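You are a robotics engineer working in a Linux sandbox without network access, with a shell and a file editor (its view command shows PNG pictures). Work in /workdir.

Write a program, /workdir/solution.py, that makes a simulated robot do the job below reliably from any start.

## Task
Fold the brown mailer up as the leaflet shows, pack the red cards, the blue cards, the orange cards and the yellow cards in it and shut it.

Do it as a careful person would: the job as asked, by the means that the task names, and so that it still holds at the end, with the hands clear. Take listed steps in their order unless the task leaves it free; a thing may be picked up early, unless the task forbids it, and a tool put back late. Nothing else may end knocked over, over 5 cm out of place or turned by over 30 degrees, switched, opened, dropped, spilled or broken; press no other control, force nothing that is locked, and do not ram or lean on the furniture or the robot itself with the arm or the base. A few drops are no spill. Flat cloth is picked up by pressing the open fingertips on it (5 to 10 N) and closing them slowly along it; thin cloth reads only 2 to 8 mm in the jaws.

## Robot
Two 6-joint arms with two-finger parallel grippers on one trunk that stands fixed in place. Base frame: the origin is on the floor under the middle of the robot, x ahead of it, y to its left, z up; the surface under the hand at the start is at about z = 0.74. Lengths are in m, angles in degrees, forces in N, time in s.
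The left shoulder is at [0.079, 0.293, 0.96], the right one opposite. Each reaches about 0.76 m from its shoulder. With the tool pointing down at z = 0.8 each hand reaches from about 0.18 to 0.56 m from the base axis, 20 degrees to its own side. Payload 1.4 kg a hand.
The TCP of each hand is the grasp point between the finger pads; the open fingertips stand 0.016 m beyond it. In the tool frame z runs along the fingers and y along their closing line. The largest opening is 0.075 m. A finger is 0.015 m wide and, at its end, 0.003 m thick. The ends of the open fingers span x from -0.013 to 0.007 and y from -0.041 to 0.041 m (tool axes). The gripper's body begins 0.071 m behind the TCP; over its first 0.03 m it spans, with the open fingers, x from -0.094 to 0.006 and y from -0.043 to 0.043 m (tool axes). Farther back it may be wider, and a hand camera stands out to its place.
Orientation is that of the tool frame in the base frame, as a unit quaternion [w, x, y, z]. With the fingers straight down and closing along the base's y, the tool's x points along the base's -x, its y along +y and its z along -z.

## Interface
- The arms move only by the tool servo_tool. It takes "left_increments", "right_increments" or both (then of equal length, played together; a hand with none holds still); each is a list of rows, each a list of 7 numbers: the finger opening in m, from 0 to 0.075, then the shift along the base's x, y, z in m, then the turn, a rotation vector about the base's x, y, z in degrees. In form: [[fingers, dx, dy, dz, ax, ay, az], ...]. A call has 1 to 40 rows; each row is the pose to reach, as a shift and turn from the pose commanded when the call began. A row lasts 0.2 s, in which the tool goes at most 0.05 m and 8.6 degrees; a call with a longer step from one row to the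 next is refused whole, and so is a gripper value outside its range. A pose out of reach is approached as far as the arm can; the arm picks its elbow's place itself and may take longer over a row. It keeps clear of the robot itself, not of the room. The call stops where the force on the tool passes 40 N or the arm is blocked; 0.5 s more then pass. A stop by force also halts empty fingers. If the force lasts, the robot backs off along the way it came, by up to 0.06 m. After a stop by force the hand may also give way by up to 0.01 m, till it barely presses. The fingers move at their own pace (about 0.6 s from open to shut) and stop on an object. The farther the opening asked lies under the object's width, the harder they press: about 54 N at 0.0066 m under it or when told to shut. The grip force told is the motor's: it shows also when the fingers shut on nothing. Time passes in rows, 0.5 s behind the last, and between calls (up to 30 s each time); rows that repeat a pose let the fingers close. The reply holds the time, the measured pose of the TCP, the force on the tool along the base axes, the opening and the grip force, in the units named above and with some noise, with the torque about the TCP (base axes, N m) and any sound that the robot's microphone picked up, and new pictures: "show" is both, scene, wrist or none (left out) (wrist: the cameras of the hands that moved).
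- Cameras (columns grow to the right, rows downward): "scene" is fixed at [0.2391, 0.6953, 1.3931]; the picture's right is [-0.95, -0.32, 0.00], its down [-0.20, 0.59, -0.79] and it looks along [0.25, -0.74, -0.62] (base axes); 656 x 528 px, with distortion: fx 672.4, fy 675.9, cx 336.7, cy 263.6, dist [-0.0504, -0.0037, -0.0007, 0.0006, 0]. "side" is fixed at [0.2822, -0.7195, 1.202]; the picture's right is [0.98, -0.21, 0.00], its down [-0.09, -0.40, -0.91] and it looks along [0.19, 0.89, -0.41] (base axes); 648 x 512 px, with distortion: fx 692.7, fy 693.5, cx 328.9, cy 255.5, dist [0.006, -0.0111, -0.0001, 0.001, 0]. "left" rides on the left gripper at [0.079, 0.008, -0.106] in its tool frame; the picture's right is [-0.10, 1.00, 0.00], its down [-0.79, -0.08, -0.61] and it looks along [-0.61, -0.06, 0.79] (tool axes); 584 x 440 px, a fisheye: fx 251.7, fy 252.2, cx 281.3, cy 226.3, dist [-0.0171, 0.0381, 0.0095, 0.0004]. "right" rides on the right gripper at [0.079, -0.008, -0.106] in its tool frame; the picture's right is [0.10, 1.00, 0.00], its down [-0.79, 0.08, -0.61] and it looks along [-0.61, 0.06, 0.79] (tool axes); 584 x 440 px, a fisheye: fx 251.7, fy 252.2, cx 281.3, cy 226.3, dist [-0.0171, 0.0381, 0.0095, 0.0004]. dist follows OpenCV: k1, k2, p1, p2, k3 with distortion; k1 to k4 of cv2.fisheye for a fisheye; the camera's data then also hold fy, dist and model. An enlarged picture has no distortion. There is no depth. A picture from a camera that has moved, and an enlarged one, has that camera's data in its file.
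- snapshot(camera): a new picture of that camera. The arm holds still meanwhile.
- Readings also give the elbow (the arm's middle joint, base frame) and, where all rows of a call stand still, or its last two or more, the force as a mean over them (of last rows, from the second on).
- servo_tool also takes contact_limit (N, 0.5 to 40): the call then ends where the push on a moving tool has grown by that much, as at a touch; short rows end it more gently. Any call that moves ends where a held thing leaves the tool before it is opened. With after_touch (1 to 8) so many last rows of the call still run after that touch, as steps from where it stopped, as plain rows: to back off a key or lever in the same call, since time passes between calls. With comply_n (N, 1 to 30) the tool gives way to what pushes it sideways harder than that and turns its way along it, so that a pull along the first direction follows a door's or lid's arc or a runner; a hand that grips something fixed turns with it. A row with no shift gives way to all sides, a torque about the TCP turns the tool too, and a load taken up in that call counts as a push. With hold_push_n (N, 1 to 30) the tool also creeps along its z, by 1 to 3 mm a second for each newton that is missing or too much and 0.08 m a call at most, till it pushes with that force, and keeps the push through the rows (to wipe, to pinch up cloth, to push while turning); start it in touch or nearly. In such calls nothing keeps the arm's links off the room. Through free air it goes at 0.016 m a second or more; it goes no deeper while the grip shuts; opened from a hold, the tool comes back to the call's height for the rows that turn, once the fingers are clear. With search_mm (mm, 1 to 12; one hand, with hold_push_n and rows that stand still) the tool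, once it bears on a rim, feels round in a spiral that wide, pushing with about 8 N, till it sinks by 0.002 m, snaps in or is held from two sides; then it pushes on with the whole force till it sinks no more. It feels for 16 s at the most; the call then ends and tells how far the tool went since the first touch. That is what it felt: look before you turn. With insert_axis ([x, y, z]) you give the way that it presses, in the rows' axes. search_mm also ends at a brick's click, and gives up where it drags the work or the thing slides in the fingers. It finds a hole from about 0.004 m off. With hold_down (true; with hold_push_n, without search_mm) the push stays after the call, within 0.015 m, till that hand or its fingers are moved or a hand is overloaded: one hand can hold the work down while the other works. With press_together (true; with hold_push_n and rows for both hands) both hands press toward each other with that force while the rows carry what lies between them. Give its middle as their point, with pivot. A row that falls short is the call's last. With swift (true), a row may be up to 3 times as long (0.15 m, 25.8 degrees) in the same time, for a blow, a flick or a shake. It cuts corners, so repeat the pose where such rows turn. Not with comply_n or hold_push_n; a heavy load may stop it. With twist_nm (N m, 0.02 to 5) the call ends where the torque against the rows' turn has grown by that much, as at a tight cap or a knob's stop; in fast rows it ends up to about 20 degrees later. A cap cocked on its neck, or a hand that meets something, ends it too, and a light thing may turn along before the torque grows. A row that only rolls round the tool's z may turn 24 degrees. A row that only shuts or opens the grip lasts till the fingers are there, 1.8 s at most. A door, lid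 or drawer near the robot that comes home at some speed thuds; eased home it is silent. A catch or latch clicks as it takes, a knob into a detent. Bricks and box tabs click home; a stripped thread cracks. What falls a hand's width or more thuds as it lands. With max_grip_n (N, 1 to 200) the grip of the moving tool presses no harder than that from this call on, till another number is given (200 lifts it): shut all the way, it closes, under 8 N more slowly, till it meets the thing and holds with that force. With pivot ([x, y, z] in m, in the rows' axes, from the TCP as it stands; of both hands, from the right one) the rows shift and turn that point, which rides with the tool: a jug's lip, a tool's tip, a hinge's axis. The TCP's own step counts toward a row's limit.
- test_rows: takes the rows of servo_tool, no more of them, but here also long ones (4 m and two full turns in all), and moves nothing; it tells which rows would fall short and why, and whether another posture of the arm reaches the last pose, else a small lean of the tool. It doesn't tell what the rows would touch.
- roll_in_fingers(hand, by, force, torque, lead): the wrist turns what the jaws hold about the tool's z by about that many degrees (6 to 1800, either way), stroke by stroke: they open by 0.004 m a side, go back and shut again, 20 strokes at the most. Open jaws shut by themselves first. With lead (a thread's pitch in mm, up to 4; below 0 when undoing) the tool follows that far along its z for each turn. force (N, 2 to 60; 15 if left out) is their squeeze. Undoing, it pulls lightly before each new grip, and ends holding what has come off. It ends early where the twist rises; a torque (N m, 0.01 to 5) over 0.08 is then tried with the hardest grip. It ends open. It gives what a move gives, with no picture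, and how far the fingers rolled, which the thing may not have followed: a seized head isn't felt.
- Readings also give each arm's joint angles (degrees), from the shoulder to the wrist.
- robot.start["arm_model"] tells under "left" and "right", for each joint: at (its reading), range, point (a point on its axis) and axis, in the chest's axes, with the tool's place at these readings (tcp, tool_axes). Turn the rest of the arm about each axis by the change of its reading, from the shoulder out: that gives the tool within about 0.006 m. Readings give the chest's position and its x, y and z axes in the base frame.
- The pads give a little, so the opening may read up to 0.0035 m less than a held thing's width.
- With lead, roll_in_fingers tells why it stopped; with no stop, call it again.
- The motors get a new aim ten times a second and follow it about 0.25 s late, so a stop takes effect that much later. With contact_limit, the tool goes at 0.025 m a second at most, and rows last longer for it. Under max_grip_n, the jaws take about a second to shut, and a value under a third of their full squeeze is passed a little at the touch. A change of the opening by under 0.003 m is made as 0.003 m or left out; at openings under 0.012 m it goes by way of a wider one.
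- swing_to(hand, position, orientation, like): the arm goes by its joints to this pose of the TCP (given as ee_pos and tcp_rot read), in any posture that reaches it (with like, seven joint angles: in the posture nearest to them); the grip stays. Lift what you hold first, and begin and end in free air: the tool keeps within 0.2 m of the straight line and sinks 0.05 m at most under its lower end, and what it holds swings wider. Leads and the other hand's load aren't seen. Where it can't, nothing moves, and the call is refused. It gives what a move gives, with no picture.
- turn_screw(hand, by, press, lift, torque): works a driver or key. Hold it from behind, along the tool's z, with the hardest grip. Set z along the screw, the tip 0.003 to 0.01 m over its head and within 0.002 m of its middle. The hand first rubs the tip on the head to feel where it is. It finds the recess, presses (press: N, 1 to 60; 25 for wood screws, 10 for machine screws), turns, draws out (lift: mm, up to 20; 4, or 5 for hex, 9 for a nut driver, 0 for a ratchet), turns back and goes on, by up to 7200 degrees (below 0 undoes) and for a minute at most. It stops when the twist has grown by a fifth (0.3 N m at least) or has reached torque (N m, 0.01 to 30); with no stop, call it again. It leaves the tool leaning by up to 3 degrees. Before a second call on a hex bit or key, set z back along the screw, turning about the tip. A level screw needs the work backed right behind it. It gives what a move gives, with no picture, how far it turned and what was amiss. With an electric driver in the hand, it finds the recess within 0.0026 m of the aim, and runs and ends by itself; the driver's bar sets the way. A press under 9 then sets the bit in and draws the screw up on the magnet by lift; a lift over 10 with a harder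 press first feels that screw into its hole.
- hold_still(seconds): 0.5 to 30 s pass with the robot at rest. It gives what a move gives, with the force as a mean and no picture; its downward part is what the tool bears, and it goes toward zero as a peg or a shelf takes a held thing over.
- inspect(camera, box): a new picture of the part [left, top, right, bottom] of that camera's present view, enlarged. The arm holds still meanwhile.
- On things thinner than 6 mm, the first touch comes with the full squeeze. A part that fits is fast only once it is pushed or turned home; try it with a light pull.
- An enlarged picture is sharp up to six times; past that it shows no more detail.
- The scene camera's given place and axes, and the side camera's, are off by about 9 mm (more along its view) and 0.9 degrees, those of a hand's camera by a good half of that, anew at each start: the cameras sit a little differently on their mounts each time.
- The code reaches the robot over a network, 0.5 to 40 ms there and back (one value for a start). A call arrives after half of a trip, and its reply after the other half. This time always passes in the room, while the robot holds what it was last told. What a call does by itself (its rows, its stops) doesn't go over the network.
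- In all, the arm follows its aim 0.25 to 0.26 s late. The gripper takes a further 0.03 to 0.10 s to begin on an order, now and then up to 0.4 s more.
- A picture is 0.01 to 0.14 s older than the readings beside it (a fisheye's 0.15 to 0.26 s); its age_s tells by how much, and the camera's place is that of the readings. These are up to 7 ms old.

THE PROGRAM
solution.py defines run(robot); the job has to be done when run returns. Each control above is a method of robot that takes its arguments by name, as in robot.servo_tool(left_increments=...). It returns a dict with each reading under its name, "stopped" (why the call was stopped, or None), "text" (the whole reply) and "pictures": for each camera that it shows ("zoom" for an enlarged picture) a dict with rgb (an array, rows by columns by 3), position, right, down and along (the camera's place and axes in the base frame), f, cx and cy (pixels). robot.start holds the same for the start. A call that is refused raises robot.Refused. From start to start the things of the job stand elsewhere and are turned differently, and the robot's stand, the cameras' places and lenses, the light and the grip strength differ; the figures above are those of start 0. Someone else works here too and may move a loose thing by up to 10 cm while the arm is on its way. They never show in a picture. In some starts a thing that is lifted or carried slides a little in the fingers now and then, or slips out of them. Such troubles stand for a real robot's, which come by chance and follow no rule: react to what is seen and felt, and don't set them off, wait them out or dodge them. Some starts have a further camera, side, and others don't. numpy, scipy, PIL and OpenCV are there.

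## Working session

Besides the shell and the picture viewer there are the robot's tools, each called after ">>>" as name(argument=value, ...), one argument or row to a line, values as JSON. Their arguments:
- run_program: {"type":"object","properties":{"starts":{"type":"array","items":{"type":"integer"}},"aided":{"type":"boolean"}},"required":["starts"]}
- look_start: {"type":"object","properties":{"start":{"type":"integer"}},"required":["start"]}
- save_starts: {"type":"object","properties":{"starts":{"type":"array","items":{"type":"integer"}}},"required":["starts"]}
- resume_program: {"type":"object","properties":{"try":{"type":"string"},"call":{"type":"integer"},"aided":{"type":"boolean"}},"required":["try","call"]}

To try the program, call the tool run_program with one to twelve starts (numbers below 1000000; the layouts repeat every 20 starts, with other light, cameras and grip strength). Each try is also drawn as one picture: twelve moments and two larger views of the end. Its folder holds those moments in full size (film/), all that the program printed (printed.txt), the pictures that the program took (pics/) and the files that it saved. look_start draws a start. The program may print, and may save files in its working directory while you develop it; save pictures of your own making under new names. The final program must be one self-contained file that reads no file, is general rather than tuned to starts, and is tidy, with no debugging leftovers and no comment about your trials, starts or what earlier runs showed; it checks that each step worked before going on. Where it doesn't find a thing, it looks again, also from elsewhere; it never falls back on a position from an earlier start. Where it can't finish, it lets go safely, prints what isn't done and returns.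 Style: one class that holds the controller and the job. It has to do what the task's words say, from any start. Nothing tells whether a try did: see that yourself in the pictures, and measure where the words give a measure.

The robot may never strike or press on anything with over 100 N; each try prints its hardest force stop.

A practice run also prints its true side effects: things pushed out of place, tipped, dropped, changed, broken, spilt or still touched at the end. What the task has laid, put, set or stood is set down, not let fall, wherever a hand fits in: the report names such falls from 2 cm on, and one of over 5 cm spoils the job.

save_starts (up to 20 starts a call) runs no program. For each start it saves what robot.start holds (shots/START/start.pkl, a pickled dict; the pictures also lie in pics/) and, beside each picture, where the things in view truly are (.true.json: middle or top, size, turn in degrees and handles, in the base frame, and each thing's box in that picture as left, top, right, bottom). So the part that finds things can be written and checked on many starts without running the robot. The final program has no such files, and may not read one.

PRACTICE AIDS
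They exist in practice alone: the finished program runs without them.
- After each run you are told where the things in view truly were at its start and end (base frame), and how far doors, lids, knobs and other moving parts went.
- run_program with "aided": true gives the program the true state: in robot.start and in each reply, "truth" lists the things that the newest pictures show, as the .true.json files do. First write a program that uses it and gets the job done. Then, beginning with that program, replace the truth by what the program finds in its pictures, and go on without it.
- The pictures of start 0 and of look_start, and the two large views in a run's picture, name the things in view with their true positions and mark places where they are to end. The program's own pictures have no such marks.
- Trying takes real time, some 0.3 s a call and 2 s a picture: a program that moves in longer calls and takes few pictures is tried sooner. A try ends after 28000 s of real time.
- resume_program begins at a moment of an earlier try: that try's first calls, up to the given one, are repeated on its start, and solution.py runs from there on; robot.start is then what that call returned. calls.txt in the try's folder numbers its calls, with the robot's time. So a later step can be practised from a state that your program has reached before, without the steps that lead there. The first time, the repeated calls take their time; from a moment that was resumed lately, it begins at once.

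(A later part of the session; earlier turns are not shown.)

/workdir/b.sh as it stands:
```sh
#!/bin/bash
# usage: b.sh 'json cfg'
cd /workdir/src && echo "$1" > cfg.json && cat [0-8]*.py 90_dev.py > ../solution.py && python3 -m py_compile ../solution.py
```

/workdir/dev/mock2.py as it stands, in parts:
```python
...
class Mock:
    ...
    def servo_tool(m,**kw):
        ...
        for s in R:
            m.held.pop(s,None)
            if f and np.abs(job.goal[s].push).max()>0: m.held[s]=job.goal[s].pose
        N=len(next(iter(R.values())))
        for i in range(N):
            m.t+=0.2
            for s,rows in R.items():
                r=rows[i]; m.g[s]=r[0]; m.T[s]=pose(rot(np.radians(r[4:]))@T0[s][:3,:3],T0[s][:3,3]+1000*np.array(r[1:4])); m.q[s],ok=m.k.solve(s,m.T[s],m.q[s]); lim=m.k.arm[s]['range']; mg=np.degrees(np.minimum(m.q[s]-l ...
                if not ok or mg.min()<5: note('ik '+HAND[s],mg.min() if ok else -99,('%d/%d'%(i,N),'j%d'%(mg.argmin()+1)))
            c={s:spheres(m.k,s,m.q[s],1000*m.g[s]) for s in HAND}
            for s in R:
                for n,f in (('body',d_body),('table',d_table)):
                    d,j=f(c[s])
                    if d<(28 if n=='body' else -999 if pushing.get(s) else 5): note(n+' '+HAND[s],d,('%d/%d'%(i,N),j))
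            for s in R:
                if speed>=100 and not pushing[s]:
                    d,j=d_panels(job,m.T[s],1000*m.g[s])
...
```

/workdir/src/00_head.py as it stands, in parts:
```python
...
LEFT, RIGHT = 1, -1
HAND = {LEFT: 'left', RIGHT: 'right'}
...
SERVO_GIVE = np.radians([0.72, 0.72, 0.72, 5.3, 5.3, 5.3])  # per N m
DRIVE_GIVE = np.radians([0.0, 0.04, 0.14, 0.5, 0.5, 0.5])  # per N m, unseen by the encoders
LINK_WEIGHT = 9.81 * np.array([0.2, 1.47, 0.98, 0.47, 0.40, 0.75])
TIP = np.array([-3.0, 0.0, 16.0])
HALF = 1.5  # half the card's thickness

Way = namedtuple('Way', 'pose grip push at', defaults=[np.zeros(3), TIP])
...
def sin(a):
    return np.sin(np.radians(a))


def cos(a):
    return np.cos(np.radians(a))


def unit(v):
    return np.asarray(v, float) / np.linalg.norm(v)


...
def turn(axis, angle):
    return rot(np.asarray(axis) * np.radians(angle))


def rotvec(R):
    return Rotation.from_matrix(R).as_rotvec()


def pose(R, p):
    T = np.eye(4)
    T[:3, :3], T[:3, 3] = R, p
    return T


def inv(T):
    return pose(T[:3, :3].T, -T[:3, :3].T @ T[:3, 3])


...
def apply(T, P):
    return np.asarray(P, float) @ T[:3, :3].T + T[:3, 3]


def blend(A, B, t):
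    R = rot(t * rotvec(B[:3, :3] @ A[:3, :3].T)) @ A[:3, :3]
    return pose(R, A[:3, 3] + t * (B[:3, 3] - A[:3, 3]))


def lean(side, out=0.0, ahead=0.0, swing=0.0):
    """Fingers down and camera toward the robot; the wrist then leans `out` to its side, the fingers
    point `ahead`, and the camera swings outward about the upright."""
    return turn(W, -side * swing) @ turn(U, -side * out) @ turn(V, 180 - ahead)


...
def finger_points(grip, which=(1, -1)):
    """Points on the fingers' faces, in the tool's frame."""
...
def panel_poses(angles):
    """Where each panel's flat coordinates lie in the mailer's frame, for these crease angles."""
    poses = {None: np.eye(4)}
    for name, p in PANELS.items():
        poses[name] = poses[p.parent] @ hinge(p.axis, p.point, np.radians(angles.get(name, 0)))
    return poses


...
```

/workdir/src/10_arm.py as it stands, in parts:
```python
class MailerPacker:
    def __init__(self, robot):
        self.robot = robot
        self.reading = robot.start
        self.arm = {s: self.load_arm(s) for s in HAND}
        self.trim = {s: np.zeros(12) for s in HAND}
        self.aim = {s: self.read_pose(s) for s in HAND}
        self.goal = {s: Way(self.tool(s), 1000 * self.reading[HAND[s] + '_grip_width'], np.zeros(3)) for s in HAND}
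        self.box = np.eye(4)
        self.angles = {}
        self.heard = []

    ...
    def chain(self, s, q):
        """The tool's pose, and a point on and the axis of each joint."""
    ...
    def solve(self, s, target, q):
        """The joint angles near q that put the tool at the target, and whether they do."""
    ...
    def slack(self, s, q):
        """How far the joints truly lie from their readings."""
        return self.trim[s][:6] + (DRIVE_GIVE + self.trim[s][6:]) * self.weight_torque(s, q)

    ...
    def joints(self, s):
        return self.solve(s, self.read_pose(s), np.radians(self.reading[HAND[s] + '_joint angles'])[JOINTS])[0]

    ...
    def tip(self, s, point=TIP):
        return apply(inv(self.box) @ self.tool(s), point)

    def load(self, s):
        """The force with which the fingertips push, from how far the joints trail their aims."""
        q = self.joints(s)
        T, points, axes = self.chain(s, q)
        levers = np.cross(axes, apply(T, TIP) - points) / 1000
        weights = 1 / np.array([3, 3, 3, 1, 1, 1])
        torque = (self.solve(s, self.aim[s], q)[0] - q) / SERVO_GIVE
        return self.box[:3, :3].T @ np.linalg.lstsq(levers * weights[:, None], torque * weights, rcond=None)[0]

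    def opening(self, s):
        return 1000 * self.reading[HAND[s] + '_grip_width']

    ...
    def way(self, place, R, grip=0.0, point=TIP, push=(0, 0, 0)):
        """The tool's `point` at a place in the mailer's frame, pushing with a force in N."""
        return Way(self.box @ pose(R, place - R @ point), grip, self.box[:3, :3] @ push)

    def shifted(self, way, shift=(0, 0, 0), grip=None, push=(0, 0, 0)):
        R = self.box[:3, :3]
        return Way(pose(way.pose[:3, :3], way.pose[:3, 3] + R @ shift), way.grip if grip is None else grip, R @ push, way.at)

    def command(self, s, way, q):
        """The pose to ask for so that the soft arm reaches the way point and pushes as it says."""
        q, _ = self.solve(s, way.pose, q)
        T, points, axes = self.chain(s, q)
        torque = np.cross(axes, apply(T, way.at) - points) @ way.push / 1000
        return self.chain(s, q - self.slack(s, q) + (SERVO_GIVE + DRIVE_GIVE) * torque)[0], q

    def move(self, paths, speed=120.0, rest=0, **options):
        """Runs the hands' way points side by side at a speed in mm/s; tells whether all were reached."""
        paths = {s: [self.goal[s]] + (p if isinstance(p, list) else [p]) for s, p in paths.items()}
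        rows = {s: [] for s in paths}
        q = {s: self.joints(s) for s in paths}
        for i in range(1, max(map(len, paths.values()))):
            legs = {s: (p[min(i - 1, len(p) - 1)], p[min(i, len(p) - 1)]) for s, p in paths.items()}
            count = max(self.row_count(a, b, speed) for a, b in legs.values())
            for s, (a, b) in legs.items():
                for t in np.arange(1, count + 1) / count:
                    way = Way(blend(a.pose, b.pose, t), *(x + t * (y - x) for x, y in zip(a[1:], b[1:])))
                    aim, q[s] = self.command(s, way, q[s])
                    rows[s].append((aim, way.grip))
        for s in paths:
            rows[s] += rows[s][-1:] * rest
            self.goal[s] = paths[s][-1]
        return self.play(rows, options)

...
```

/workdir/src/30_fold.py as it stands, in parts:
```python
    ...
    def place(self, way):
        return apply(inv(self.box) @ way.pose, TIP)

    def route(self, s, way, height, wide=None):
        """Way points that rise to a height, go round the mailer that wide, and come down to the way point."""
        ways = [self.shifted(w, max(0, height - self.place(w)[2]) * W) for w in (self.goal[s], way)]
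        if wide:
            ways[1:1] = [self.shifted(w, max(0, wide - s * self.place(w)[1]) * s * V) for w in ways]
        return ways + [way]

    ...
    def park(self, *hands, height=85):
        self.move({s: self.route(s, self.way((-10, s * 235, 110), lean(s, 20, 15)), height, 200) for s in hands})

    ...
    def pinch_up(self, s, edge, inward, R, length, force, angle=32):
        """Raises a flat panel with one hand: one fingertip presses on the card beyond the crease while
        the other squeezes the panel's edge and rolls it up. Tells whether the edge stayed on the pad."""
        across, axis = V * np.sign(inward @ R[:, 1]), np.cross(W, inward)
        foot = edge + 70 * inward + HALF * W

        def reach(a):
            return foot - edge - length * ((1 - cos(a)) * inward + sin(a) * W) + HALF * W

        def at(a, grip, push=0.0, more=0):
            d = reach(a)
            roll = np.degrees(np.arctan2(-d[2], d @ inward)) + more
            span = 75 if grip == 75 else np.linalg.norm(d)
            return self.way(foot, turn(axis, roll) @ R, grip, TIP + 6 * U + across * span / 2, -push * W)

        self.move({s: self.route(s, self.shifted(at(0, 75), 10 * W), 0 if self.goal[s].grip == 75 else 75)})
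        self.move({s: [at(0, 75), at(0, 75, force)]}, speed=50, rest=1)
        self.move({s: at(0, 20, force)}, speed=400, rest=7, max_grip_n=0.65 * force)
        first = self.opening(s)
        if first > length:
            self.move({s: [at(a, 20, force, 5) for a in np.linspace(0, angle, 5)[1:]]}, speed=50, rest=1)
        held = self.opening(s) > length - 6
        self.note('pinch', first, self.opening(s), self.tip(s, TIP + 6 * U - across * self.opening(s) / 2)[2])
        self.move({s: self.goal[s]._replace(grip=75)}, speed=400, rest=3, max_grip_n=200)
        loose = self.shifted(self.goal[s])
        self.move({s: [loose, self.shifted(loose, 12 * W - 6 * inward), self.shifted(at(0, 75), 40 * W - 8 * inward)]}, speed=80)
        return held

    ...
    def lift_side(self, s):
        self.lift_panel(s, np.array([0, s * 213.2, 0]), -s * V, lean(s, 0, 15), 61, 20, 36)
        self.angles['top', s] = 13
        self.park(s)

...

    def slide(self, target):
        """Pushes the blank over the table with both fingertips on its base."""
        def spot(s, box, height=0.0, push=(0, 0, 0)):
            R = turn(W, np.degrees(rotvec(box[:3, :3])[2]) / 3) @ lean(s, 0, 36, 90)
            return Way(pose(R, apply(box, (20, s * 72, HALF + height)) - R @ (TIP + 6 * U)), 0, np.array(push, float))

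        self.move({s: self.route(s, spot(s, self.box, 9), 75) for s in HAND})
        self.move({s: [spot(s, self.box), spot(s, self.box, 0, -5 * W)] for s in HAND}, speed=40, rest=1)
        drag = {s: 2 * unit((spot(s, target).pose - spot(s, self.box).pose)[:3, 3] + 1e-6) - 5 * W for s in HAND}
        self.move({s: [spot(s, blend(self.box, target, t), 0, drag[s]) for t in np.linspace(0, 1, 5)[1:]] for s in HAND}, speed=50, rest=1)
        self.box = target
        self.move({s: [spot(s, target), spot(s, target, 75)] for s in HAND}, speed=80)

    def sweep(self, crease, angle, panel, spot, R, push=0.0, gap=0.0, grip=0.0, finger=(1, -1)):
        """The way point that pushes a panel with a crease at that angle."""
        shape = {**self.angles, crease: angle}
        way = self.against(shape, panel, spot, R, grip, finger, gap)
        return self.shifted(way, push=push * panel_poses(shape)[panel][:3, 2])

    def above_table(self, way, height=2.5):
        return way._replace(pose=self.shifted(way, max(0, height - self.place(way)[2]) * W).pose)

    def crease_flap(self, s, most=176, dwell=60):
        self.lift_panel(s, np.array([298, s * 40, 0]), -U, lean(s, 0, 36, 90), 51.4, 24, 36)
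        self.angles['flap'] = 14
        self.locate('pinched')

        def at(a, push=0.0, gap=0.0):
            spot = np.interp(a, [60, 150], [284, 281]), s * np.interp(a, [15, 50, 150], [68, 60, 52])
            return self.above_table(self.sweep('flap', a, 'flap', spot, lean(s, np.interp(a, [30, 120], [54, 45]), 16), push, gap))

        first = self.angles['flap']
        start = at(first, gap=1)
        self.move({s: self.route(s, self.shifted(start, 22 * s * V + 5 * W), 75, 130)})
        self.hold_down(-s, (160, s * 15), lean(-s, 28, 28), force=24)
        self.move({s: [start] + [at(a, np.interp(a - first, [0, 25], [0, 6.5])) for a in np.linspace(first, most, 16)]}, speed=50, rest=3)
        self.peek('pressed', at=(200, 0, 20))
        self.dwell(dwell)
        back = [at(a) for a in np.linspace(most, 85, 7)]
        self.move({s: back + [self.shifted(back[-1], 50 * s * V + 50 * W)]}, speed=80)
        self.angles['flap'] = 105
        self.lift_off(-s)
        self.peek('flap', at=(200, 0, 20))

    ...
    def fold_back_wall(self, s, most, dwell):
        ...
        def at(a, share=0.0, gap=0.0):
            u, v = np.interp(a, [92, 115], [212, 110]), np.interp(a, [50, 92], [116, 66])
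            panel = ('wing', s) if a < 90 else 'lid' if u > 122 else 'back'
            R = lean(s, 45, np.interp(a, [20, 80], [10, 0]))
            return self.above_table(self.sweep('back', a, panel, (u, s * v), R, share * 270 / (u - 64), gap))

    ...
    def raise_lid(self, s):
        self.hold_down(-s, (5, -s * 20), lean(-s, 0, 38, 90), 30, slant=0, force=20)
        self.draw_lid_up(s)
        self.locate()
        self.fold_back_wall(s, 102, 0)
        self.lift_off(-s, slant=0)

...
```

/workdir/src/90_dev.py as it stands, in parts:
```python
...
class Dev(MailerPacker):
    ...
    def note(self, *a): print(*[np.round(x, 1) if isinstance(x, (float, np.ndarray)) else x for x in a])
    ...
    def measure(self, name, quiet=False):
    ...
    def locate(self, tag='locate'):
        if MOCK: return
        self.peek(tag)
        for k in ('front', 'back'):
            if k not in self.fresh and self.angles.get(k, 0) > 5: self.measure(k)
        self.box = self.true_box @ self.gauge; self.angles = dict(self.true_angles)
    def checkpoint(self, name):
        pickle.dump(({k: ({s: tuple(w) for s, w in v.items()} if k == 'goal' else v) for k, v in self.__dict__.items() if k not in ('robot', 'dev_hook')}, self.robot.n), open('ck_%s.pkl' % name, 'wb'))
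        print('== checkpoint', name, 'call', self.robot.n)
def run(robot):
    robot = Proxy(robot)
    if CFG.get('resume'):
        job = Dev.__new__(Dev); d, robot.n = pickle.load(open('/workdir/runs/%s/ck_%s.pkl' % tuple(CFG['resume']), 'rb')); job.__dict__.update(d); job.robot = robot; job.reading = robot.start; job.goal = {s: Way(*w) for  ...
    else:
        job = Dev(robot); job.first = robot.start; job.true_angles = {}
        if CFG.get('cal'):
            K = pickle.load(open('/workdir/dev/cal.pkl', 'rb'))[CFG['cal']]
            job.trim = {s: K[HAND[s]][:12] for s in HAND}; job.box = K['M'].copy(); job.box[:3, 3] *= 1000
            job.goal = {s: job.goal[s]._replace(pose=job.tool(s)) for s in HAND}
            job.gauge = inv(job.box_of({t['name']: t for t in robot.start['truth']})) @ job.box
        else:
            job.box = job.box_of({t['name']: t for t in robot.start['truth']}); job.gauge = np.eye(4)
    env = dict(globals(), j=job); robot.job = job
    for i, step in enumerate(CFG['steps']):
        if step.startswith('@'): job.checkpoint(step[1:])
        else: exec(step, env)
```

```bash
cd /workdir; python3 - <<'EOF'
p='src/00_head.py'; t=open(p).read()
t=t.replace("LINK_WEIGHT =","JOINT_LAG = np.radians([0.12, 0.3, 0.25, 0.2, 0.23, 0.14])  # from friction\nLINK_WEIGHT =")
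open(p,'w').write(t)
p='src/10_arm.py'; t=open(p).read()
a=t.index('    def command'); b=t.index('    def move')
t=t[:a]+'''    def command(self, s, way, q):
        """The pose to ask for so that the soft arm reaches the way point and pushes as it says."""
        q, _ = self.solve(s, way.pose, q)
        T, points, axes = self.chain(s, q)
        torque = np.cross(axes, apply(T, way.at) - points) @ way.push / 1000
        wanted = q - self.slack(s, q) + (SERVO_GIVE + DRIVE_GIVE) * torque
        last, lead = self.drive[s]
        self.drive[s] = wanted, np.clip(lead + 2 * (wanted - last), -JOINT_LAG, JOINT_LAG)
        return self.chain(s, sum(self.drive[s]))[0], q

'''+t[b:]
t=t.replace("        self.box = np.eye(4)\n","        self.drive = {s: (self.joints(s), 0) for s in HAND}\n        self.box = np.eye(4)\n")
t=t.replace("torque = (self.solve(s, self.aim[s], q)[0] - q) / SERVO_GIVE","torque = (self.solve(s, self.aim[s], q)[0] - self.drive[s][1] - q) / SERVO_GIVE")
open(p,'w').write(t)
p='src/90_dev.py'; t=open(p).read()
t=t.replace("for s, w in job.goal.items()}\n","for s, w in job.goal.items()}\n        if not hasattr(job, 'drive'): job.drive = {s: (job.joints(s), 0) for s in HAND}\n")
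open(p,'w').write(t)
EOF
cat > src/x1.txt <<'EOF'
s=LEFT
def pinch(edge,inward,R,length,force,share,angle=36):
    across, axis = V * np.sign(inward @ R[:, 1]), np.cross(W, inward)
    foot = edge + (length+9) * inward + HALF * W
    def at(a, grip, push=0.0, more=0):
        d = foot - edge - length * ((1 - cos(a)) * inward + sin(a) * W) + HALF * W
        roll = np.degrees(np.arctan2(-d[2], d @ inward)) + more
        span = 75 if grip == 75 else np.linalg.norm(d)
        return j.way(foot, turn(axis, roll) @ R, grip, TIP + 6 * U + across * span / 2, -push * W)._replace(at=TIP+6*U+across*span*(share-.5))
    tips=lambda:(j.opening(s),j.tip(s,TIP+6*U+across*j.opening(s)/2),j.tip(s,TIP+6*U-across*j.opening(s)/2))
    j.move({s: j.route(s, j.shifted(at(0, 75), 10 * W), 0 if j.goal[s].grip == 75 else 75)})
    j.move({s: at(0, 75)}, speed=50, rest=1); j.note('touch',*tips())
    j.move({s: at(0, 75, force)}, speed=50, rest=1); j.note('down',*tips())
    j.move({s: at(0, 20, force)}, speed=400, rest=7, max_grip_n=0.6 * force); j.note('shut',*tips())
    if j.opening(s)>length:
        j.move({s: [at(a, 20, force, 5) for a in np.linspace(0, angle, 5)[1:]]}, speed=50, rest=1); j.note('rolled',*tips())
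    j.move({s: j.goal[s]._replace(grip=75)}, speed=400, rest=3, max_grip_n=200)
    loose = j.shifted(j.goal[s])
    j.move({s: [loose, j.shifted(loose, 12 * W - 6 * inward), j.shifted(at(0, 75), 40 * W - 8 * inward)]}, speed=80)
    print(j.measure('flap')); j.locate()
def slide(target,N,D):
    def spot(s, box, height=0.0, push=(0, 0, 0)):
        R = turn(W, np.degrees(rotvec(box[:3, :3])[2]) / 3) @ lean(s, 0, 36, 90)
        return Way(pose(R, apply(box, (20, s * 72, HALF + height)) - R @ (TIP + 6 * U)), 0, np.array(push, float))
    j.move({s: j.route(s, spot(s, j.box, 9), 75) for s in HAND})
    j.move({s: [spot(s, j.box), spot(s, j.box, 0, -N * W)] for s in HAND}, speed=40, rest=1)
    j.note('from',j.tip(LEFT),j.tip(RIGHT))
    drag = {s: D * unit((spot(s, target).pose - spot(s, j.box).pose)[:3, 3] + 1e-6) - N * W for s in HAND}
    j.move({s: [spot(s, blend(j.box, target, t), 0, drag[s]) for t in np.linspace(0, 1, 5)] for s in HAND}, speed=50, rest=1)
    j.box = target; j.note('to',j.tip(LEFT),j.tip(RIGHT),j.load(LEFT),j.load(RIGHT))
    j.move({s: [spot(s, target,0,-N*W),spot(s, target), spot(s, target, 75)] for s in HAND}, speed=80); j.locate()
slide(pose(np.eye(3),[380,10,741.5]),8,4)
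slide(pose(turn(W,15),[330,50,741.5]),8,4)
slide(pose(np.eye(3),[275,10,741.5]),8,4)
j.park(RIGHT)
for share in (0.7,0.5,0.9):
    pinch(np.array([298,40,0.]),-U,lean(s,0,30,90),51.4,24,share)
    if j.true_angles.get('flap',0)>5: break
j.checkpoint('pinched')
EOF
./b.sh '{"resume":["036_start14","A"],"steps":["exec(open(\"/workdir/src/x1.txt\").read())"]}'
```

```text
(no output)
```

>>> resume_program(
  try="036_start14",
  call=6,
  aided=true,
)

```text
start 14: the program ran to its end; ended at 60 s after 29 calls; force stops 0; side effects: none; picture: runs/039_start14/film.png
truly, at the start (base frame, m): brown mailer middle [0.387, -0.012, 0.741], turned -91.0 degrees; red cards middle [0.493, 0.213, 0.749], turned 0.0 degrees; brown mailer inside top [0.391, -0.012, 0.743], turned -91.0 degrees; blue cards middle [0.595, -0.2, 0.749], turned 2.0 degrees; orange cards middle [0.585, 0.191, 0.749], turned 10.0 degrees; yellow cards middle [0.673, -0.243, 0.749], turned -17.0 degrees; pink ticket roll middle [0.288, -0.433, 0.755], turned -65.0 degrees; pink ticket roll middle [0.36, -0.432, 0.755], turned -15.0 degrees; pink ticket roll middle [0.422, -0.388, 0.755], turned 10.0 degrees; pink ticket roll middle [0.284, -0.36, 0.755], turned -90.0 degrees; pink ticket roll middle [0.356, -0.358, 0.755], turned -40.0 degrees; peg stand middle [0.547, -0.39, 0.767], turned -90.0 degrees; brown mailer right inner wall middle [0.384, -0.198, 0.741], turned to 0.0 degrees (shut 90.0, open 0.0); brown mailer left inner wall middle [0.391, 0.175, 0.741], turned to 0.0 degrees (shut 90.0, open 0.0); brown mailer right wall top middle [0.385, -0.167, 0.741], turned to 0.0 degrees (shut 90.0, open 0.0); brown mailer left wall top middle [0.39, 0.143, 0.741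], turned to 0.0 degrees (shut 90.0, open 0.0)
truly, at the end (base frame, m): brown mailer middle [0.303, 0.016, 0.742], turned -87.0 degrees; red cards middle [0.483, 0.227, 0.749], turned -2.0 degrees; brown mailer inside top [0.307, 0.016, 0.743], turned -87.0 degrees; blue cards middle [0.595, -0.2, 0.749], turned 2.0 degrees; orange cards middle [0.58, 0.231, 0.749], turned -18.0 degrees; yellow cards middle [0.673, -0.243, 0.749], turned -17.0 degrees; brown mailer tuck flap middle [0.574, 0.028, 0.749], turned to 16.8 degrees (shut 90.0, open 0.0); brown mailer lid middle [0.488, 0.024, 0.741], turned to 0.0 degrees (shut 90.0, open 0.0); brown mailer left lid wing middle [0.485, 0.128, 0.742], turned to 0.1 degrees (shut 90.0, open 0.0); brown mailer right inner wall middle [0.312, -0.17, 0.742], turned to 0.0 degrees (shut 90.0, open 0.0); brown mailer right wall top middle [0.31, -0.139, 0.742], turned to 0.0 degrees (shut 90.0, open 0.0); brown mailer right outer wall middle [0.309, -0.106, 0.742], turned to 0.0 degrees (shut 90.0, open 0.0); pink ticket roll middle [0.284, -0.36, 0.755], turned -90.0 degrees; brown mailer right lid wing middle [0.494, -0.079, 0.742], turned to 0.0 degrees (shut 90.0, open 0.0); brown mailer back wall middle [0.396, 0.02, 0.742], turned to -0.0 degrees (shut 90.0, open 0.0); pink ticket roll middle [0.356, -0.358, 0.755], turned -40.0 degrees
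truly, parts that move: brown mailer right inner wall turns from 90 (shut) to 0 (open) degrees: 0 at the start, 0 to 0 on the way, 0 at the end; brown mailer left inner wall turns from 90 (shut) to 0 (open) degrees: 0 at the start, 0 to 0 on the way, -0 at the end; brown mailer right wall top turns from 90 (shut) to 0 (open) degrees: 0 at the start, 0 to 0 on the way, 0 at the end; brown mailer left wall top turns from 90 (shut) to 0 (open) degrees: 0 at the start, 0 to 0 on the way, -0 at the end; brown mailer right outer wall turns from 90 (shut) to 0 (open) degrees: 0 at the start, 0 to 0.1 on the way, 0 at the end; brown mailer left outer wall turns from 90 (shut) to 0 (open) degrees: 0 at the start, 0 to 0 on the way, 0 at the end; brown mailer right front ear turns from 90 (shut) to 0 (open) degrees: 0 at the start, 0 to 0 on the way, 0 at the end; brown mailer left front ear turns from 90 (shut) to 0 (open) degrees: 0 at the start, 0 to 0 on the way, 0 at the end
from [16.5 69.4  5.4] [ 17.3 -69.    7. ]
to [13.8 74.2  3.6] [ 14.7 -73.9   5.3] [  5.6  -2.2 -10.5] [  5.7   2.6 -11.4]
#12 t21 locate:  off [-14.   -0.6   0. ] -0.1 tilt 0
from [17.1 68.1  4.1] [ 17.  -69.5   5.1]
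to [20.3 73.1  4.8] [ 20.9 -71.3   6.5] [ -2.6   0.8 -11.5] [  0.5   5.8 -10.3]
#18 t29 locate:  off [ 10.5 -10.2   0. ] -7.4 tilt 0
from [18.6 68.3  4.2] [ 19.1 -68.5   5.7]
to [20.1 70.   6.7] [ 24.  -67.2   7.3] [ -2.9  -4.5 -12.2] [ -4.1  -0.9 -10.1]
#24 t38 locate:  off [16.1  6.   0. ] 2.6 tilt 0
touch 74.8 [239.7  40.8   6.8] [314.5  40.7   3.7]
down 74.4 [235.7  45.6  -5.1] [310.   43.8  -8.5]
shut 64.9 [235.6  44.4  -8.1] [300.4  43.5 -10.6]
rolled 56.8 [226.6  44.9 -12.2] [275.4  44.7  16.8]
    flap 16.8 16.8
#35 t60 locate: flap 17 off [ 2.6 -0.1  0. ] 0.2 tilt 0
== checkpoint pinched call 35
```

```bash
cd /workdir; python3 - <<'EOF'
p='src/30_fold.py'; t=open(p).read()
t=t.replace("foot = edge + 70 * inward + HALF * W","foot = edge + (length + 74) / 2 * inward + HALF * W")
t=t.replace("""            return self.way(foot, turn(axis, roll) @ R, grip, TIP + 6 * U + across * span / 2, -push * W)
""","""            way = self.way(foot, turn(axis, roll) @ R, grip, CORNER + across * span / 2, -push * W)
            return way._replace(at=CORNER + across * span / 5)
""")
t=t.replace("max_grip_n=0.65 * force","max_grip_n=0.6 * force")
t=t.replace("held = self.opening(s) > length - 6","held = first > length and self.opening(s) > length - 6")
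t=t.replace("TIP + 6 * U","CORNER")
t=t.replace("-s * V, lean(s, 0, 15), 61, 20, 36)","-s * V, lean(s, 0, 15), 59, 20, 36)")
t=t.replace("-U, lean(s, 0, 36, 90), 51.4, 24, 36)","-U, lean(s, 0, 30, 90), 51.4, 24, 36)")
t=t.replace("""        self.angles['flap'] = 14
        self.locate('pinched')

""","""        self.angles['flap'] = 14
        self.locate('pinched')
        self.stroke_flap(s, most, dwell)

    def stroke_flap(self, s, most=176, dwell=60):
""")
t=t.replace("spot(s, self.box, 0, -5 * W)","spot(s, self.box, 0, -7 * W)").replace("2 * unit((spot(s, target).pose - spot(s, self.box).pose)[:3, 3] + 1e-6) - 5 * W","3 * unit((spot(s, target).pose - spot(s, self.box).pose)[:3, 3] + 1e-6) - 7 * W").replace("for t in np.linspace(0, 1, 5)[1:]] for s in HAND}, speed=50, rest=1)","for t in (0.2, 1)] for s in HAND}, speed=140, rest=1)").replace("[spot(s, target), spot(s, target, 75)]","[spot(s, target, 0, -7 * W), spot(s, target), spot(s, target, 75)]")
open(p,'w').write(t)
p='src/00_head.py'; t=open(p).read()
t=t.replace("HALF = 1.5","CORNER = np.array([3.0, 0.0, 16.0])  # of the fingertip, on the camera's side\nHALF = 1.5")
open(p,'w').write(t)
EOF
cat > src/cfg.json <<'EOF'
{"resume":["039_start14","pinched"],"before":["j.box=pose(np.eye(3),[303,16,741.5]);j.angles['flap']=16"],"steps":["j.stroke_flap(LEFT)","j.locate()","@flap","j.raise_lid(LEFT)","j.locate()","@lid","j.slide(pose(np.eye(3),[395,10,741.5]))","j.locate()","@B"]}
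EOF
./b.sh "$(cat src/cfg.json)"; python3 dev/mock2.py 14
```

```text
dry run done: 26 calls 81 s
```

>>> resume_program(
  try="039_start14",
  call=35,
  aided=true,
)

```text
start 14: the program ran to its end; ended at 192 s after 47 calls; force stops 0; side effects: none; picture: runs/040_start14/film.png
truly, at the start (base frame, m): brown mailer middle [0.387, -0.012, 0.741], turned -91.0 degrees; red cards middle [0.493, 0.213, 0.749], turned 0.0 degrees; brown mailer inside top [0.391, -0.012, 0.743], turned -91.0 degrees; blue cards middle [0.595, -0.2, 0.749], turned 2.0 degrees; orange cards middle [0.585, 0.191, 0.749], turned 10.0 degrees; yellow cards middle [0.673, -0.243, 0.749], turned -17.0 degrees; pink ticket roll middle [0.288, -0.433, 0.755], turned -65.0 degrees; pink ticket roll middle [0.36, -0.432, 0.755], turned -15.0 degrees; pink ticket roll middle [0.422, -0.388, 0.755], turned 10.0 degrees; pink ticket roll middle [0.284, -0.36, 0.755], turned -90.0 degrees; pink ticket roll middle [0.356, -0.358, 0.755], turned -40.0 degrees; peg stand middle [0.547, -0.39, 0.767], turned -90.0 degrees; brown mailer right inner wall middle [0.384, -0.198, 0.741], turned to 0.0 degrees (shut 90.0, open 0.0); brown mailer left inner wall middle [0.391, 0.175, 0.741], turned to 0.0 degrees (shut 90.0, open 0.0); brown mailer right wall top middle [0.385, -0.167, 0.741], turned to 0.0 degrees (shut 90.0, open 0.0); brown mailer left wall top middle [0.39, 0.143, 0.741], turned to 0.0 degrees (shut 90.0, open 0.0)
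truly, at the end (base frame, m): brown mailer middle [0.372, 0.013, 0.742], turned -82.0 degrees; red cards middle [0.483, 0.227, 0.749], turned -2.0 degrees; brown mailer inside top [0.376, 0.014, 0.743], turned -82.0 degrees; blue cards middle [0.595, -0.2, 0.749], turned 2.0 degrees; orange cards middle [0.58, 0.231, 0.749], turned -18.0 degrees; yellow cards middle [0.673, -0.243, 0.749], turned -17.0 degrees; brown mailer right outer wall middle [0.39, -0.108, 0.742], turned to 0.0 degrees (shut 90.0, open 0.0); brown mailer right back ear middle [0.48, -0.09, 0.742], turned to 0.0 degrees (shut 90.0, open 0.0); brown mailer right wall top middle [0.395, -0.14, 0.742], turned to -0.0 degrees (shut 90.0, open 0.0); brown mailer left back ear middle [0.446, 0.144, 0.742], turned to 0.1 degrees (shut 90.0, open 0.0); brown mailer left outer wall middle [0.354, 0.135, 0.742], turned to 0.0 degrees (shut 90.0, open 0.0); brown mailer back wall middle [0.464, 0.027, 0.742], turned to -0.0 degrees (shut 90.0, open 0.0); brown mailer right inner wall middle [0.4, -0.171, 0.742], turned to 0.0 degrees (shut 90.0, open 0.0); brown mailer left wall top middle [0.35, 0.167, 0.742], turned to 0.0 degrees (shut 90.0, open 0.0); brown mailer right front ear middle [0.299, -0.117, 0.742], turned to 0.0 degrees (shut 90.0, open 0.0); brown mailer left inner wall middle [0.345, 0.198, 0.742], turned to 0.0 degrees (shut 90.0, open 0.0)
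truly, parts that move: brown mailer right inner wall turns from 90 (shut) to 0 (open) degrees: 0 at the start, 0 to 0 on the way, 0 at the end; brown mailer left inner wall turns from 90 (shut) to 0 (open) degrees: 0 at the start, 0 to 0 on the way, 0 at the end; brown mailer right wall top turns from 90 (shut) to 0 (open) degrees: 0 at the start, 0 to 0 on the way, -0 at the end; brown mailer left wall top turns from 90 (shut) to 0 (open) degrees: 0 at the start, 0 to 0 on the way, 0 at the end; brown mailer right outer wall turns from 90 (shut) to 0 (open) degrees: 0 at the start, 0 to 0.1 on the way, 0 at the end; brown mailer left outer wall turns from 90 (shut) to 0 (open) degrees: 0 at the start, 0 to 0 on the way, 0 at the end; brown mailer right front ear turns from 90 (shut) to 0 (open) degrees: 0 at the start, 0 to 0 on the way, 0 at the end; brown mailer left front ear turns from 90 (shut) to 0 (open) degrees: 0 at the start, 0 to 0 on the way, 0 at the end
#41 t78 pressed: flap 15 off [ 0.3 -0.   0. ] -0.1 tilt 0
#48 t148 flap: flap 15 off [-0.   0.2  0. ] -0.4 tilt 0
#50 t148 locate: flap 15 off [-0.   0.2  0. ] -0.4 tilt 0
== checkpoint flap call 50
NOTE 53 ['left hand out of reach, approached as far as the arm can: row 7 (row 7: joint 4 at its end (1 is at the shoulder); short by 0.018 m and 5.0 degrees)']
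NOTE 54 ['left hand out of reach, approached as far as the arm can: row 2 (row 2: joint 4 at its end (1 is at the shoulder); short by 0.023 m and 5.0 degrees)']
flap grip 32.1
NOTE 55 ['left hand out of reach, approached as far as the arm can: row 2 (row 2: joint 4 at its end (1 is at the shoulder); short by 0.021 m and 4.0 degrees)']
#57 t159 swung: flap 15 off [-0.1 -0.1  0. ] 0.1 tilt 0
NOTE 58 ['left hand out of reach, approached as far as the arm can: row 1 (row 1: joint 4 at its end (1 is at the shoulder); short by 0.007 m and 3.0 degrees)']
NOTE 59 ['left hand out of reach, approached as far as the arm can: row 1 (row 1: joint 4 at its end (1 is at the shoulder); short by 0.003 m and 2.0 degrees)']
NOTE 60 ['left hand out of reach, approached as far as the arm can: row 1 (row 1: joint 4 at its end (1 is at the shoulder); short by 0.007 m and 3.0 degrees)']
#62 t162 lid: flap 15 off [-0.1 -0.1  0. ] 0.1 tilt 0
#64 t162 locate: flap 15 off [-0.1 -0.1  0. ] 0.1 tilt 0
NOTE 65 ['left hand out of reach, approached as far as the arm can: row 2 (row 2: joint 4 at its end (1 is at the shoulder); short by 0.024 m and 1.0 degrees)']
#69 t174 pressed:  off [-0.1 -0.1  0. ] 0.1 tilt 0
#72 t178 back wall:  off [ 0. -0.  0.] 0.0 tilt 0
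#76 t182 locate:  off [0.1 0.  0. ] 0.1 tilt 0
== checkpoint lid call 76
#82 t192 locate:  off [-32.    2.5   0. ] 8.4 tilt 0
== checkpoint B call 82
```

```bash
cd /workdir; sed -i "s/if not ok or mg.min()<5: note/mg[2]-=13\n                if not ok or mg.min()<5: note/" dev/mock2.py; cat > src/x1.txt <<'EOF'
def slide(target,N,D,Rf,pt=TIP,g=0,speed=50):
    def spot(s, box, height=0.0, push=(0, 0, 0)):
        R = Rf(s)
        return Way(pose(R, apply(box, (0, s * 62, HALF + height)) - R @ pt), g, np.array(push, float))
    j.move({s: j.route(s, spot(s, j.box, 9), 45) for s in HAND})
    j.move({s: [spot(s, j.box), spot(s, j.box, 0, -N * W)] for s in HAND}, speed=40, rest=1)
    a=np.array([apply(j.box,j.tip(s)) for s in HAND]); b0=j.box
    drag = {s: D * unit((spot(s, target).pose - spot(s, j.box).pose)[:3, 3] + 1e-6) - N * W for s in HAND}
    j.move({s: [spot(s, blend(j.box, target, t), 0, drag[s]) for t in np.linspace(0, 1, 5)] for s in HAND}, speed=speed, rest=1)
    j.box = target; b=np.array([apply(j.box,j.tip(s)) for s in HAND]); L=[j.load(s) for s in HAND]
    j.move({s: [spot(s, target,0,-N*W),spot(s, target), spot(s, target, 45)] for s in HAND}, speed=80); j.locate()
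    j.note('   slip',(apply(inv(j.box),b)-apply(inv(b0),a))[:,:2].ravel(),*L)
A,B=pose(np.eye(3),[300,10,741.5]),pose(np.eye(3),[380,10,741.5])
for Rf,pt in ((lambda s:lean(s,30,0),TIP),(lambda s:lean(s,8,0),TIP),(lambda s:lean(s,0,0),TIP)):
    slide(B,8,4,Rf,pt); slide(A,8,4,Rf,pt)
slide(B,16,8,lambda s:lean(s,8,0)); slide(A,4,2,lambda s:lean(s,8,0))
EOF
./b.sh '{"resume":["036_start14","A"],"steps":["exec(open(\"/workdir/src/x1.txt\").read())"]}'; python3 dev/mock2.py 14 2>&1 | cut -c1-200 | tail -12
```

```text
!! 14 call 17 [] {'arms': (-29, ('2/5', (17, 17)))}
!! 14 call 18 [] {'arms': (-27, ('0/5', (17, 17)))}
!! 14 call 19 [] {'arms': (-26, ('0/10', (17, 17)))}
!! 14 call 20 [] {'arms': (-16, ('1/5', (17, 17)))}
!! 14 call 21 [] {'arms': (-15, ('1/4', (17, 17)))}
!! 14 call 22 [] {'arms': (-14, ('0/5', (17, 17)))}
!! 14 call 23 [] {'arms': (-17, ('9/10', (17, 17))), 'body left': (21, ('9/10', 0)), 'body right': (20, ('8/10', 0))}
!! 14 call 24 [] {'arms': (-26, ('2/5', (17, 17)))}
!! 14 call 25 [] {'arms': (-26, ('0/5', (17, 17)))}
!! 14 call 26 [] {'body left': (22, ('6/7', 0)), 'body right': (22, ('6/7', 0))}
!! 14 call 31 [] {'body left': (27, ('8/10', 0)), 'body right': (27, ('9/10', 0))}
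dry run done: 32 calls 59 s
```

```bash
cd /workdir; sed -i 's/apply(box, (0, s \* 62, HALF + height))/apply(box, (20, s * 120, HALF + height))/' src/x1.txt; python3 dev/mock2.py 14 2>&1 | cut -c1-200 | tail -12
```

```text
dry run done: 32 calls 59 s
```

>>> resume_program(
  try="036_start14",
  call=6,
  aided=true,
)

```text
start 14: the program ran to its end; ended at 78 s after 48 calls; force stops 0; side effects: none; picture: runs/041_start14/film.png
truly, at the start (base frame, m): brown mailer middle [0.387, -0.012, 0.741], turned -91.0 degrees; red cards middle [0.493, 0.213, 0.749], turned 0.0 degrees; brown mailer inside top [0.391, -0.012, 0.743], turned -91.0 degrees; blue cards middle [0.595, -0.2, 0.749], turned 2.0 degrees; orange cards middle [0.585, 0.191, 0.749], turned 10.0 degrees; yellow cards middle [0.673, -0.243, 0.749], turned -17.0 degrees; pink ticket roll middle [0.288, -0.433, 0.755], turned -65.0 degrees; pink ticket roll middle [0.36, -0.432, 0.755], turned -15.0 degrees; pink ticket roll middle [0.422, -0.388, 0.755], turned 10.0 degrees; pink ticket roll middle [0.284, -0.36, 0.755], turned -90.0 degrees; pink ticket roll middle [0.356, -0.358, 0.755], turned -40.0 degrees; peg stand middle [0.547, -0.39, 0.767], turned -90.0 degrees; brown mailer right inner wall middle [0.384, -0.198, 0.741], turned to 0.0 degrees (shut 90.0, open 0.0); brown mailer left inner wall middle [0.391, 0.175, 0.741], turned to 0.0 degrees (shut 90.0, open 0.0); brown mailer right wall top middle [0.385, -0.167, 0.741], turned to 0.0 degrees (shut 90.0, open 0.0); brown mailer left wall top middle [0.39, 0.143, 0.741], turned to 0.0 degrees (shut 90.0, open 0.0)
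truly, at the end (base frame, m): brown mailer middle [0.321, 0.01, 0.742], turned -90.0 degrees; red cards middle [0.493, 0.213, 0.749], turned 0.0 degrees; brown mailer inside top [0.325, 0.01, 0.743], turned -90.0 degrees; blue cards middle [0.595, -0.2, 0.749], turned 2.0 degrees; orange cards middle [0.585, 0.191, 0.749], turned 10.0 degrees; yellow cards middle [0.673, -0.243, 0.749], turned -17.0 degrees; brown mailer right outer wall middle [0.32, -0.112, 0.741], turned to -0.0 degrees (shut 90.0, open 0.0); brown mailer left outer wall middle [0.322, 0.133, 0.741], turned to -0.0 degrees (shut 90.0, open 0.0); brown mailer right wall top middle [0.32, -0.145, 0.742], turned to 0.1 degrees (shut 90.0, open 0.0); brown mailer left wall top middle [0.322, 0.165, 0.742], turned to 0.2 degrees (shut 90.0, open 0.0); brown mailer right inner wall middle [0.32, -0.177, 0.742], turned to -0.0 degrees (shut 90.0, open 0.0); brown mailer left inner wall middle [0.323, 0.197, 0.742], turned to 0.0 degrees (shut 90.0, open 0.0); brown mailer right back ear middle [0.412, -0.109, 0.742], turned to 0.0 degrees (shut 90.0, open 0.0); brown mailer left back ear middle [0.414, 0.128, 0.742], turned to 0.0 degrees (shut 90.0, open 0.0); brown mailer left front ear middle [0.23, 0.129, 0.742], turned to 0.0 degrees (shut 90.0, open 0.0); brown mailer right front ear middle [0.229, -0.108, 0.742], turned to 0.0 degrees (shut 90.0, open 0.0)
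truly, parts that move: brown mailer right inner wall turns from 90 (shut) to 0 (open) degrees: 0 at the start, 0 to 0 on the way, -0 at the end; brown mailer left inner wall turns from 90 (shut) to 0 (open) degrees: 0 at the start, 0 to 0 on the way, 0 at the end; brown mailer right wall top turns from 90 (shut) to 0 (open) degrees: 0 at the start, 0 to 0.1 on the way, 0.1 at the end; brown mailer left wall top turns from 90 (shut) to 0 (open) degrees: 0 at the start, 0 to 0.2 on the way, 0.2 at the end; brown mailer right outer wall turns from 90 (shut) to 0 (open) degrees: 0 at the start, 0 to 0 on the way, -0 at the end; brown mailer left outer wall turns from 90 (shut) to 0 (open) degrees: 0 at the start, 0 to 0 on the way, -0 at the end; brown mailer right front ear turns from 90 (shut) to 0 (open) degrees: 0 at the start, 0 to 0 on the way, 0 at the end; brown mailer left front ear turns from 90 (shut) to 0 (open) degrees: 0 at the start, 0 to 0 on the way, 0 at the end
#12 t22 locate:  off [-1.5 -0.5  0. ] -0.7 tilt 0
   slip [ 4.9  3.3  4.6 -2.9] [ 4.1 -1.  -7.5] [ 4.5  1.7 -9. ]
#18 t30 locate:  off [ 7.7 -0.1  0. ] 0.8 tilt 0
   slip [-8.1  4.1 -7.5 -1.7] [-3.8 -1.4 -9.2] [-4.3  0.7 -8.9]
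#24 t38 locate:  off [-2.5  0.5  0. ] -0.5 tilt 0
   slip [ 8.8  2.2  4.8 -2.3] [ 3.7 -0.8 -7.2] [ 4.3  0.6 -8. ]
#30 t46 locate:  off [1.7 0.2 0. ] 1.2 tilt 0
   slip [-9.8 -0.1 -7.4  0.8] [-3.   0.3 -8.2] [-3.7 -0.3 -8.8]
#36 t54 locate:  off [-4.7 -1.1  0. ] 0.3 tilt 0
   slip [ 9.2  1.5  4.9 -1.6] [ 4.  -0.6 -7.2] [ 4.2  0.6 -7.9]
#42 t62 locate:  off [4.1 0.3 0. ] 0.6 tilt 0
   slip [-8.1  0.1 -6.9  0.9] [-3.5  0.4 -7.8] [-3.7 -0.4 -8.6]
#48 t70 locate:  off [ 4.9 -0.5  0. ] -0.5 tilt 0
   slip [ 6.7  3.2  4.8 -3.6] [  8.2  -1.3 -15.2] [  8.3   1.1 -15.9]
#54 t78 locate:  off [11.7  0.4  0. ] -0.4 tilt 0
   slip [-12.8  -2.2  -8.9   2.3] [-1.9  0.  -3.8] [-2.1 -0.1 -4.6]
```

```bash
cd /workdir; python3 - <<'EOF'
p='src/30_fold.py'; t=open(p).read()
a=t.index('    def slide'); b=t.index('    def sweep')
t=t[:a]+'''    def slide(self, target):
        """Draws the blank over the table with a fingertip on each side wall."""
        def spot(s, box, height=0.0, push=(0, 0, 0)):
            R = lean(s, 8, -6)
            return Way(pose(R, apply(box, (40, s * 120, HALF + height)) - R @ TIP), 0, np.array(push, float))

        press = -12 * W
        self.move({s: self.route(s, spot(s, self.box, 9), 75) for s in HAND})
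        self.move({s: [spot(s, self.box), spot(s, self.box, 0, press)] for s in HAND}, speed=40, rest=1)
        drag = {s: press + 6 * unit((spot(s, target).pose - spot(s, self.box).pose)[:3, 3] + 1e-6) for s in HAND}
        self.move({s: [spot(s, blend(self.box, target, t), 0, drag[s]) for t in np.linspace(0, 1, 5)] for s in HAND}, speed=60, rest=1)
        self.box = target
        self.move({s: [spot(s, target, 0, press), spot(s, target), spot(s, target, 75)] for s in HAND}, speed=80)

'''+t[b:]
t=t.replace("""        return self.shifted(way, push=push * panel_poses(shape)[panel][:3, 2])

    def above_table""","""        normal, z = panel_poses(shape)[panel][:3, 2], R[:, 2]
        if sideways:
            normal = normal + 0.7 * max(0, -z @ normal) / z[1] * V
        return self.shifted(way, push=push * normal)

    def above_table""")
t=t.replace("def sweep(self, crease, angle, panel, spot, R, push=0.0, gap=0.0, grip=0.0, finger=(1, -1)):","def sweep(self, crease, angle, panel, spot, R, push=0.0, gap=0.0, grip=0.0, finger=(1, -1), sideways=False):")
t=t.replace("""    def above_table(self, way, height=2.5):
        return way._replace(pose=self.shifted(way, max(0, height - self.place(way)[2]) * W).pose)""","""    def above_table(self, way, height=1.5):
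        low = apply(inv(self.box) @ way.pose, finger_points(way.grip))[:, 2].min()
        return way._replace(pose=self.shifted(way, max(0, height - HALF - low) * W).pose)""")
t=t.replace("""            return self.above_table(self.sweep('flap', a, 'flap', spot, lean(s, np.interp(a, [30, 120], [54, 45]), 16), push, gap))""",
"""            R, grip = lean(s, np.interp(a, [60, 130], [56, 45]), 18), np.interp(a, [100, 140], [40, 0])
            return self.above_table(self.sweep('flap', a, 'flap', spot, R, push, gap, grip, (s,), True))""")
t=t.replace("s * np.interp(a, [15, 50, 150], [68, 60, 52])","s * np.interp(a, [15, 50, 150], [65, 58, 52])")
t=t.replace("share * 270 / (u - 64), gap))","share * 270 / (u - 64), gap, sideways=True))")
open(p,'w').write(t)
EOF
cat > src/cfg.json <<'EOF'
{"cal":14,"steps":["j.slide(pose(np.eye(3),[275,10,741.5]))","j.locate()","@A","j.park(RIGHT);j.crease_flap(LEFT)","j.locate()","@flap","j.raise_lid(LEFT)","j.locate()","@lid","j.slide(pose(np.eye(3),[395,10,741.5]))","j.locate()","@B"]}
EOF
./b.sh "$(cat src/cfg.json)"; python3 dev/mock2.py 14,1,0,19,15,9 2>&1 | cut -c1-200
```

```text
!! 14 call 11 ['crease_flap:454', 'lift_panel:404', '<genexpr>:404', 'pinch_up:370'] {'ik left': (3, ('11/12', 'j3'))}
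!! 14 call 12 ['crease_flap:457', 'stroke_flap:467'] {'ik left': (0, ('0/26', 'j3'))}
!! 14 call 34 ['slide:433'] {'card left': (-1, ('17/18', (('wing', 1), (-94, -6, -74)))), 'card right': (-1, ('17/18', (('wing', -1), (-94, 6, -74))))}
!! 1 call 1 ['slide:433'] {'ik right': (4, ('0/12', 'j4')), 'body right': (23, ('11/12', 0))}
!! 1 call 2 ['slide:434'] {'body right': (-2, ('4/6', 0))}
!! 1 call 3 ['slide:436'] {'body right': (5, ('0/11', 0))}
!! 1 call 11 ['crease_flap:454', 'lift_panel:404', '<genexpr>:404', 'pinch_up:370'] {'ik left': (2, ('11/12', 'j3'))}
!! 1 call 12 ['crease_flap:457', 'stroke_flap:467'] {'ik left': (2, ('1/26', 'j3'))}
!! 1 call 34 ['slide:433'] {'card left': (-1, ('17/18', (('wing', 1), (-94, -6, -74)))), 'card right': (-1, ('17/18', (('wing', -1), (-94, 6, -74))))}
!! 0 call 2 ['slide:434'] {'body left': (22, ('5/6', 0))}
!! 0 call 11 ['crease_flap:454', 'lift_panel:404', '<genexpr>:404', 'pinch_up:370'] {'ik left': (4, ('11/12', 'j3'))}
!! 0 call 34 ['slide:433'] {'card left': (-1, ('17/18', (('wing', 1), (-94, -6, -74)))), 'card right': (-1, ('17/18', (('wing', -1), (-94, 6, -74))))}
!! 19 call 1 ['slide:433'] {'ik right': (4, ('0/21', 'j4'))}
!! 19 call 11 ['crease_flap:454', 'lift_panel:404', '<genexpr>:404', 'pinch_up:370'] {'ik left': (3, ('11/12', 'j3'))}
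!! 19 call 12 ['crease_flap:457', 'stroke_flap:467'] {'ik left': (2, ('1/26', 'j3'))}
!! 19 call 34 ['slide:433'] {'card left': (-1, ('17/18', (('wing', 1), (-94, -6, -74)))), 'card right': (-1, ('17/18', (('wing', -1), (-94, 6, -74))))}
!! 15 call 2 ['slide:434'] {'body right': (18, ('5/6', 0))}
!! 15 call 3 ['slide:436'] {'body right': (18, ('0/14', 0))}
!! 15 call 11 ['crease_flap:454', 'lift_panel:404', '<genexpr>:404', 'pinch_up:370'] {'ik left': (3, ('11/12', 'j3'))}
!! 15 call 34 ['slide:433'] {'card left': (-1, ('17/18', (('wing', 1), (-94, -6, -74)))), 'card right': (-1, ('17/18', (('wing', -1), (-94, 6, -74))))}
!! 9 call 2 ['slide:434'] {'body left': (17, ('4/6', 0))}
!! 9 call 3 ['slide:436'] {'body left': (26, ('0/11', 0))}
!! 9 call 11 ['crease_flap:454', 'lift_panel:404', '<genexpr>:404', 'pinch_up:370'] {'ik left': (3, ('11/12', 'j3'))}
!! 9 call 34 ['slide:433'] {'card left': (-1, ('17/18', (('wing', 1), (-94, -6, -74)))), 'card right': (-1, ('17/18', (('wing', -1), (-94, 6, -74))))}
dry run done: 37 calls 110 s
```

```bash
cd /workdir; python3 - <<'EOF'
p='src/30_fold.py'; t=open(p).read()
t=t.replace("""            R = lean(s, 8, -6)
            return Way(pose(R, apply(box, (40, s * 120, HALF + height)) - R @ TIP), 0, np.array(push, float))

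        press = -12 * W
""","""            R = lean(s, 0, 4, 55)
            return Way(pose(R, apply(box, (u, s * 135, HALF + height)) - R @ TIP), 0, np.array(push, float))

        press, u = -12 * W, np.clip(285 - self.box[0, 3], 0, 50)
""")
t=t.replace("-U, lean(s, 0, 30, 90), 51.4, 24, 36)","-U, lean(s, 0, 38, 90), 51.4, 24, 36)")
open(p,'w').write(t)
EOF
./b.sh "$(cat src/cfg.json)"; python3 dev/mock2.py 14,1,0,19,15,9,17,18 2>&1 | cut -c1-200
```

```text
!! 14 call 3 ['slide:436'] {'body left': (18, ('13/15', 0)), 'body right': (19, ('14/15', 0))}
!! 14 call 4 ['slide:438'] {'body left': (27, ('0/9', 0))}
!! 1 call 1 ['slide:433'] {'ik right': (4, ('0/12', 'j4')), 'body right': (20, ('11/12', 0))}
!! 1 call 2 ['slide:434'] {'body right': (7, ('5/6', 0))}
!! 1 call 3 ['slide:436'] {'body right': (21, ('0/11', 0))}
!! 0 call 1 ['slide:433'] {'body left': (13, ('11/12', 0))}
!! 0 call 2 ['slide:434'] {'body left': (-2, ('5/6', 0))}
!! 0 call 3 ['slide:436'] {'body left': (3, ('0/11', 0)), 'body right': (19, ('10/11', 0))}
!! 19 call 1 ['slide:433'] {'ik right': (4, ('0/19', 'j4'))}
!! 19 call 3 ['slide:436'] {'body left': (19, ('13/15', 0))}
!! 9 call 1 ['slide:433'] {'body left': (25, ('19/20', 0))}
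!! 9 call 2 ['slide:434'] {'body left': (12, ('4/6', 0))}
!! 9 call 3 ['slide:436'] {'body left': (23, ('0/10', 0))}
!! 17 call 3 ['slide:436'] {'body left': (18, ('21/23', 0)), 'body right': (19, ('22/23', 0))}
!! 17 call 4 ['slide:438'] {'body left': (28, ('0/9', 0)), 'body right': (27, ('0/9', 0))}
!! 18 call 3 ['slide:436'] {'body left': (25, ('17/19', 0))}
dry run done: 37 calls 112 s
```

```bash
cd /workdir; python3 - <<'EOF'
p='src/30_fold.py'; t=open(p).read()
t=t.replace("""            R = lean(s, 0, 4, 55)
            return Way(pose(R, apply(box, (u, s * 135, HALF + height)) - R @ TIP), 0, np.array(push, float))

        press, u = -12 * W, np.clip(285 - self.box[0, 3], 0, 50)
""","""            R, u = lean(s, 0, 4, 80), np.clip(285 - apply(self.box, s * 135 * V)[0], 10, 50)
            return Way(pose(R, apply(box, (u, s * 135, HALF + height)) - R @ TIP), 0, np.array(push, float))

        press = -12 * W
""")
t=t.replace("""        self.box = target
        self.move({s: [spot(s, target, 0, press), spot(s, target), spot(s, target, 75)] for s in HAND}, speed=80)
""","""        self.move({s: [spot(s, target, 0, press), spot(s, target), spot(s, target, 75)] for s in HAND}, speed=80)
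        self.box = target
""")
open(p,'w').write(t)
EOF
./b.sh "$(cat src/cfg.json)"; python3 dev/mock2.py 14,1,0,19,15,9,17,18 2>&1 | cut -c1-200
```

```text
!! 1 call 1 ['slide:433'] {'ik right': (4, ('0/16', 'j4'))}
!! 19 call 1 ['slide:433'] {'ik right': (4, ('0/20', 'j4'))}
dry run done: 37 calls 113 s
```

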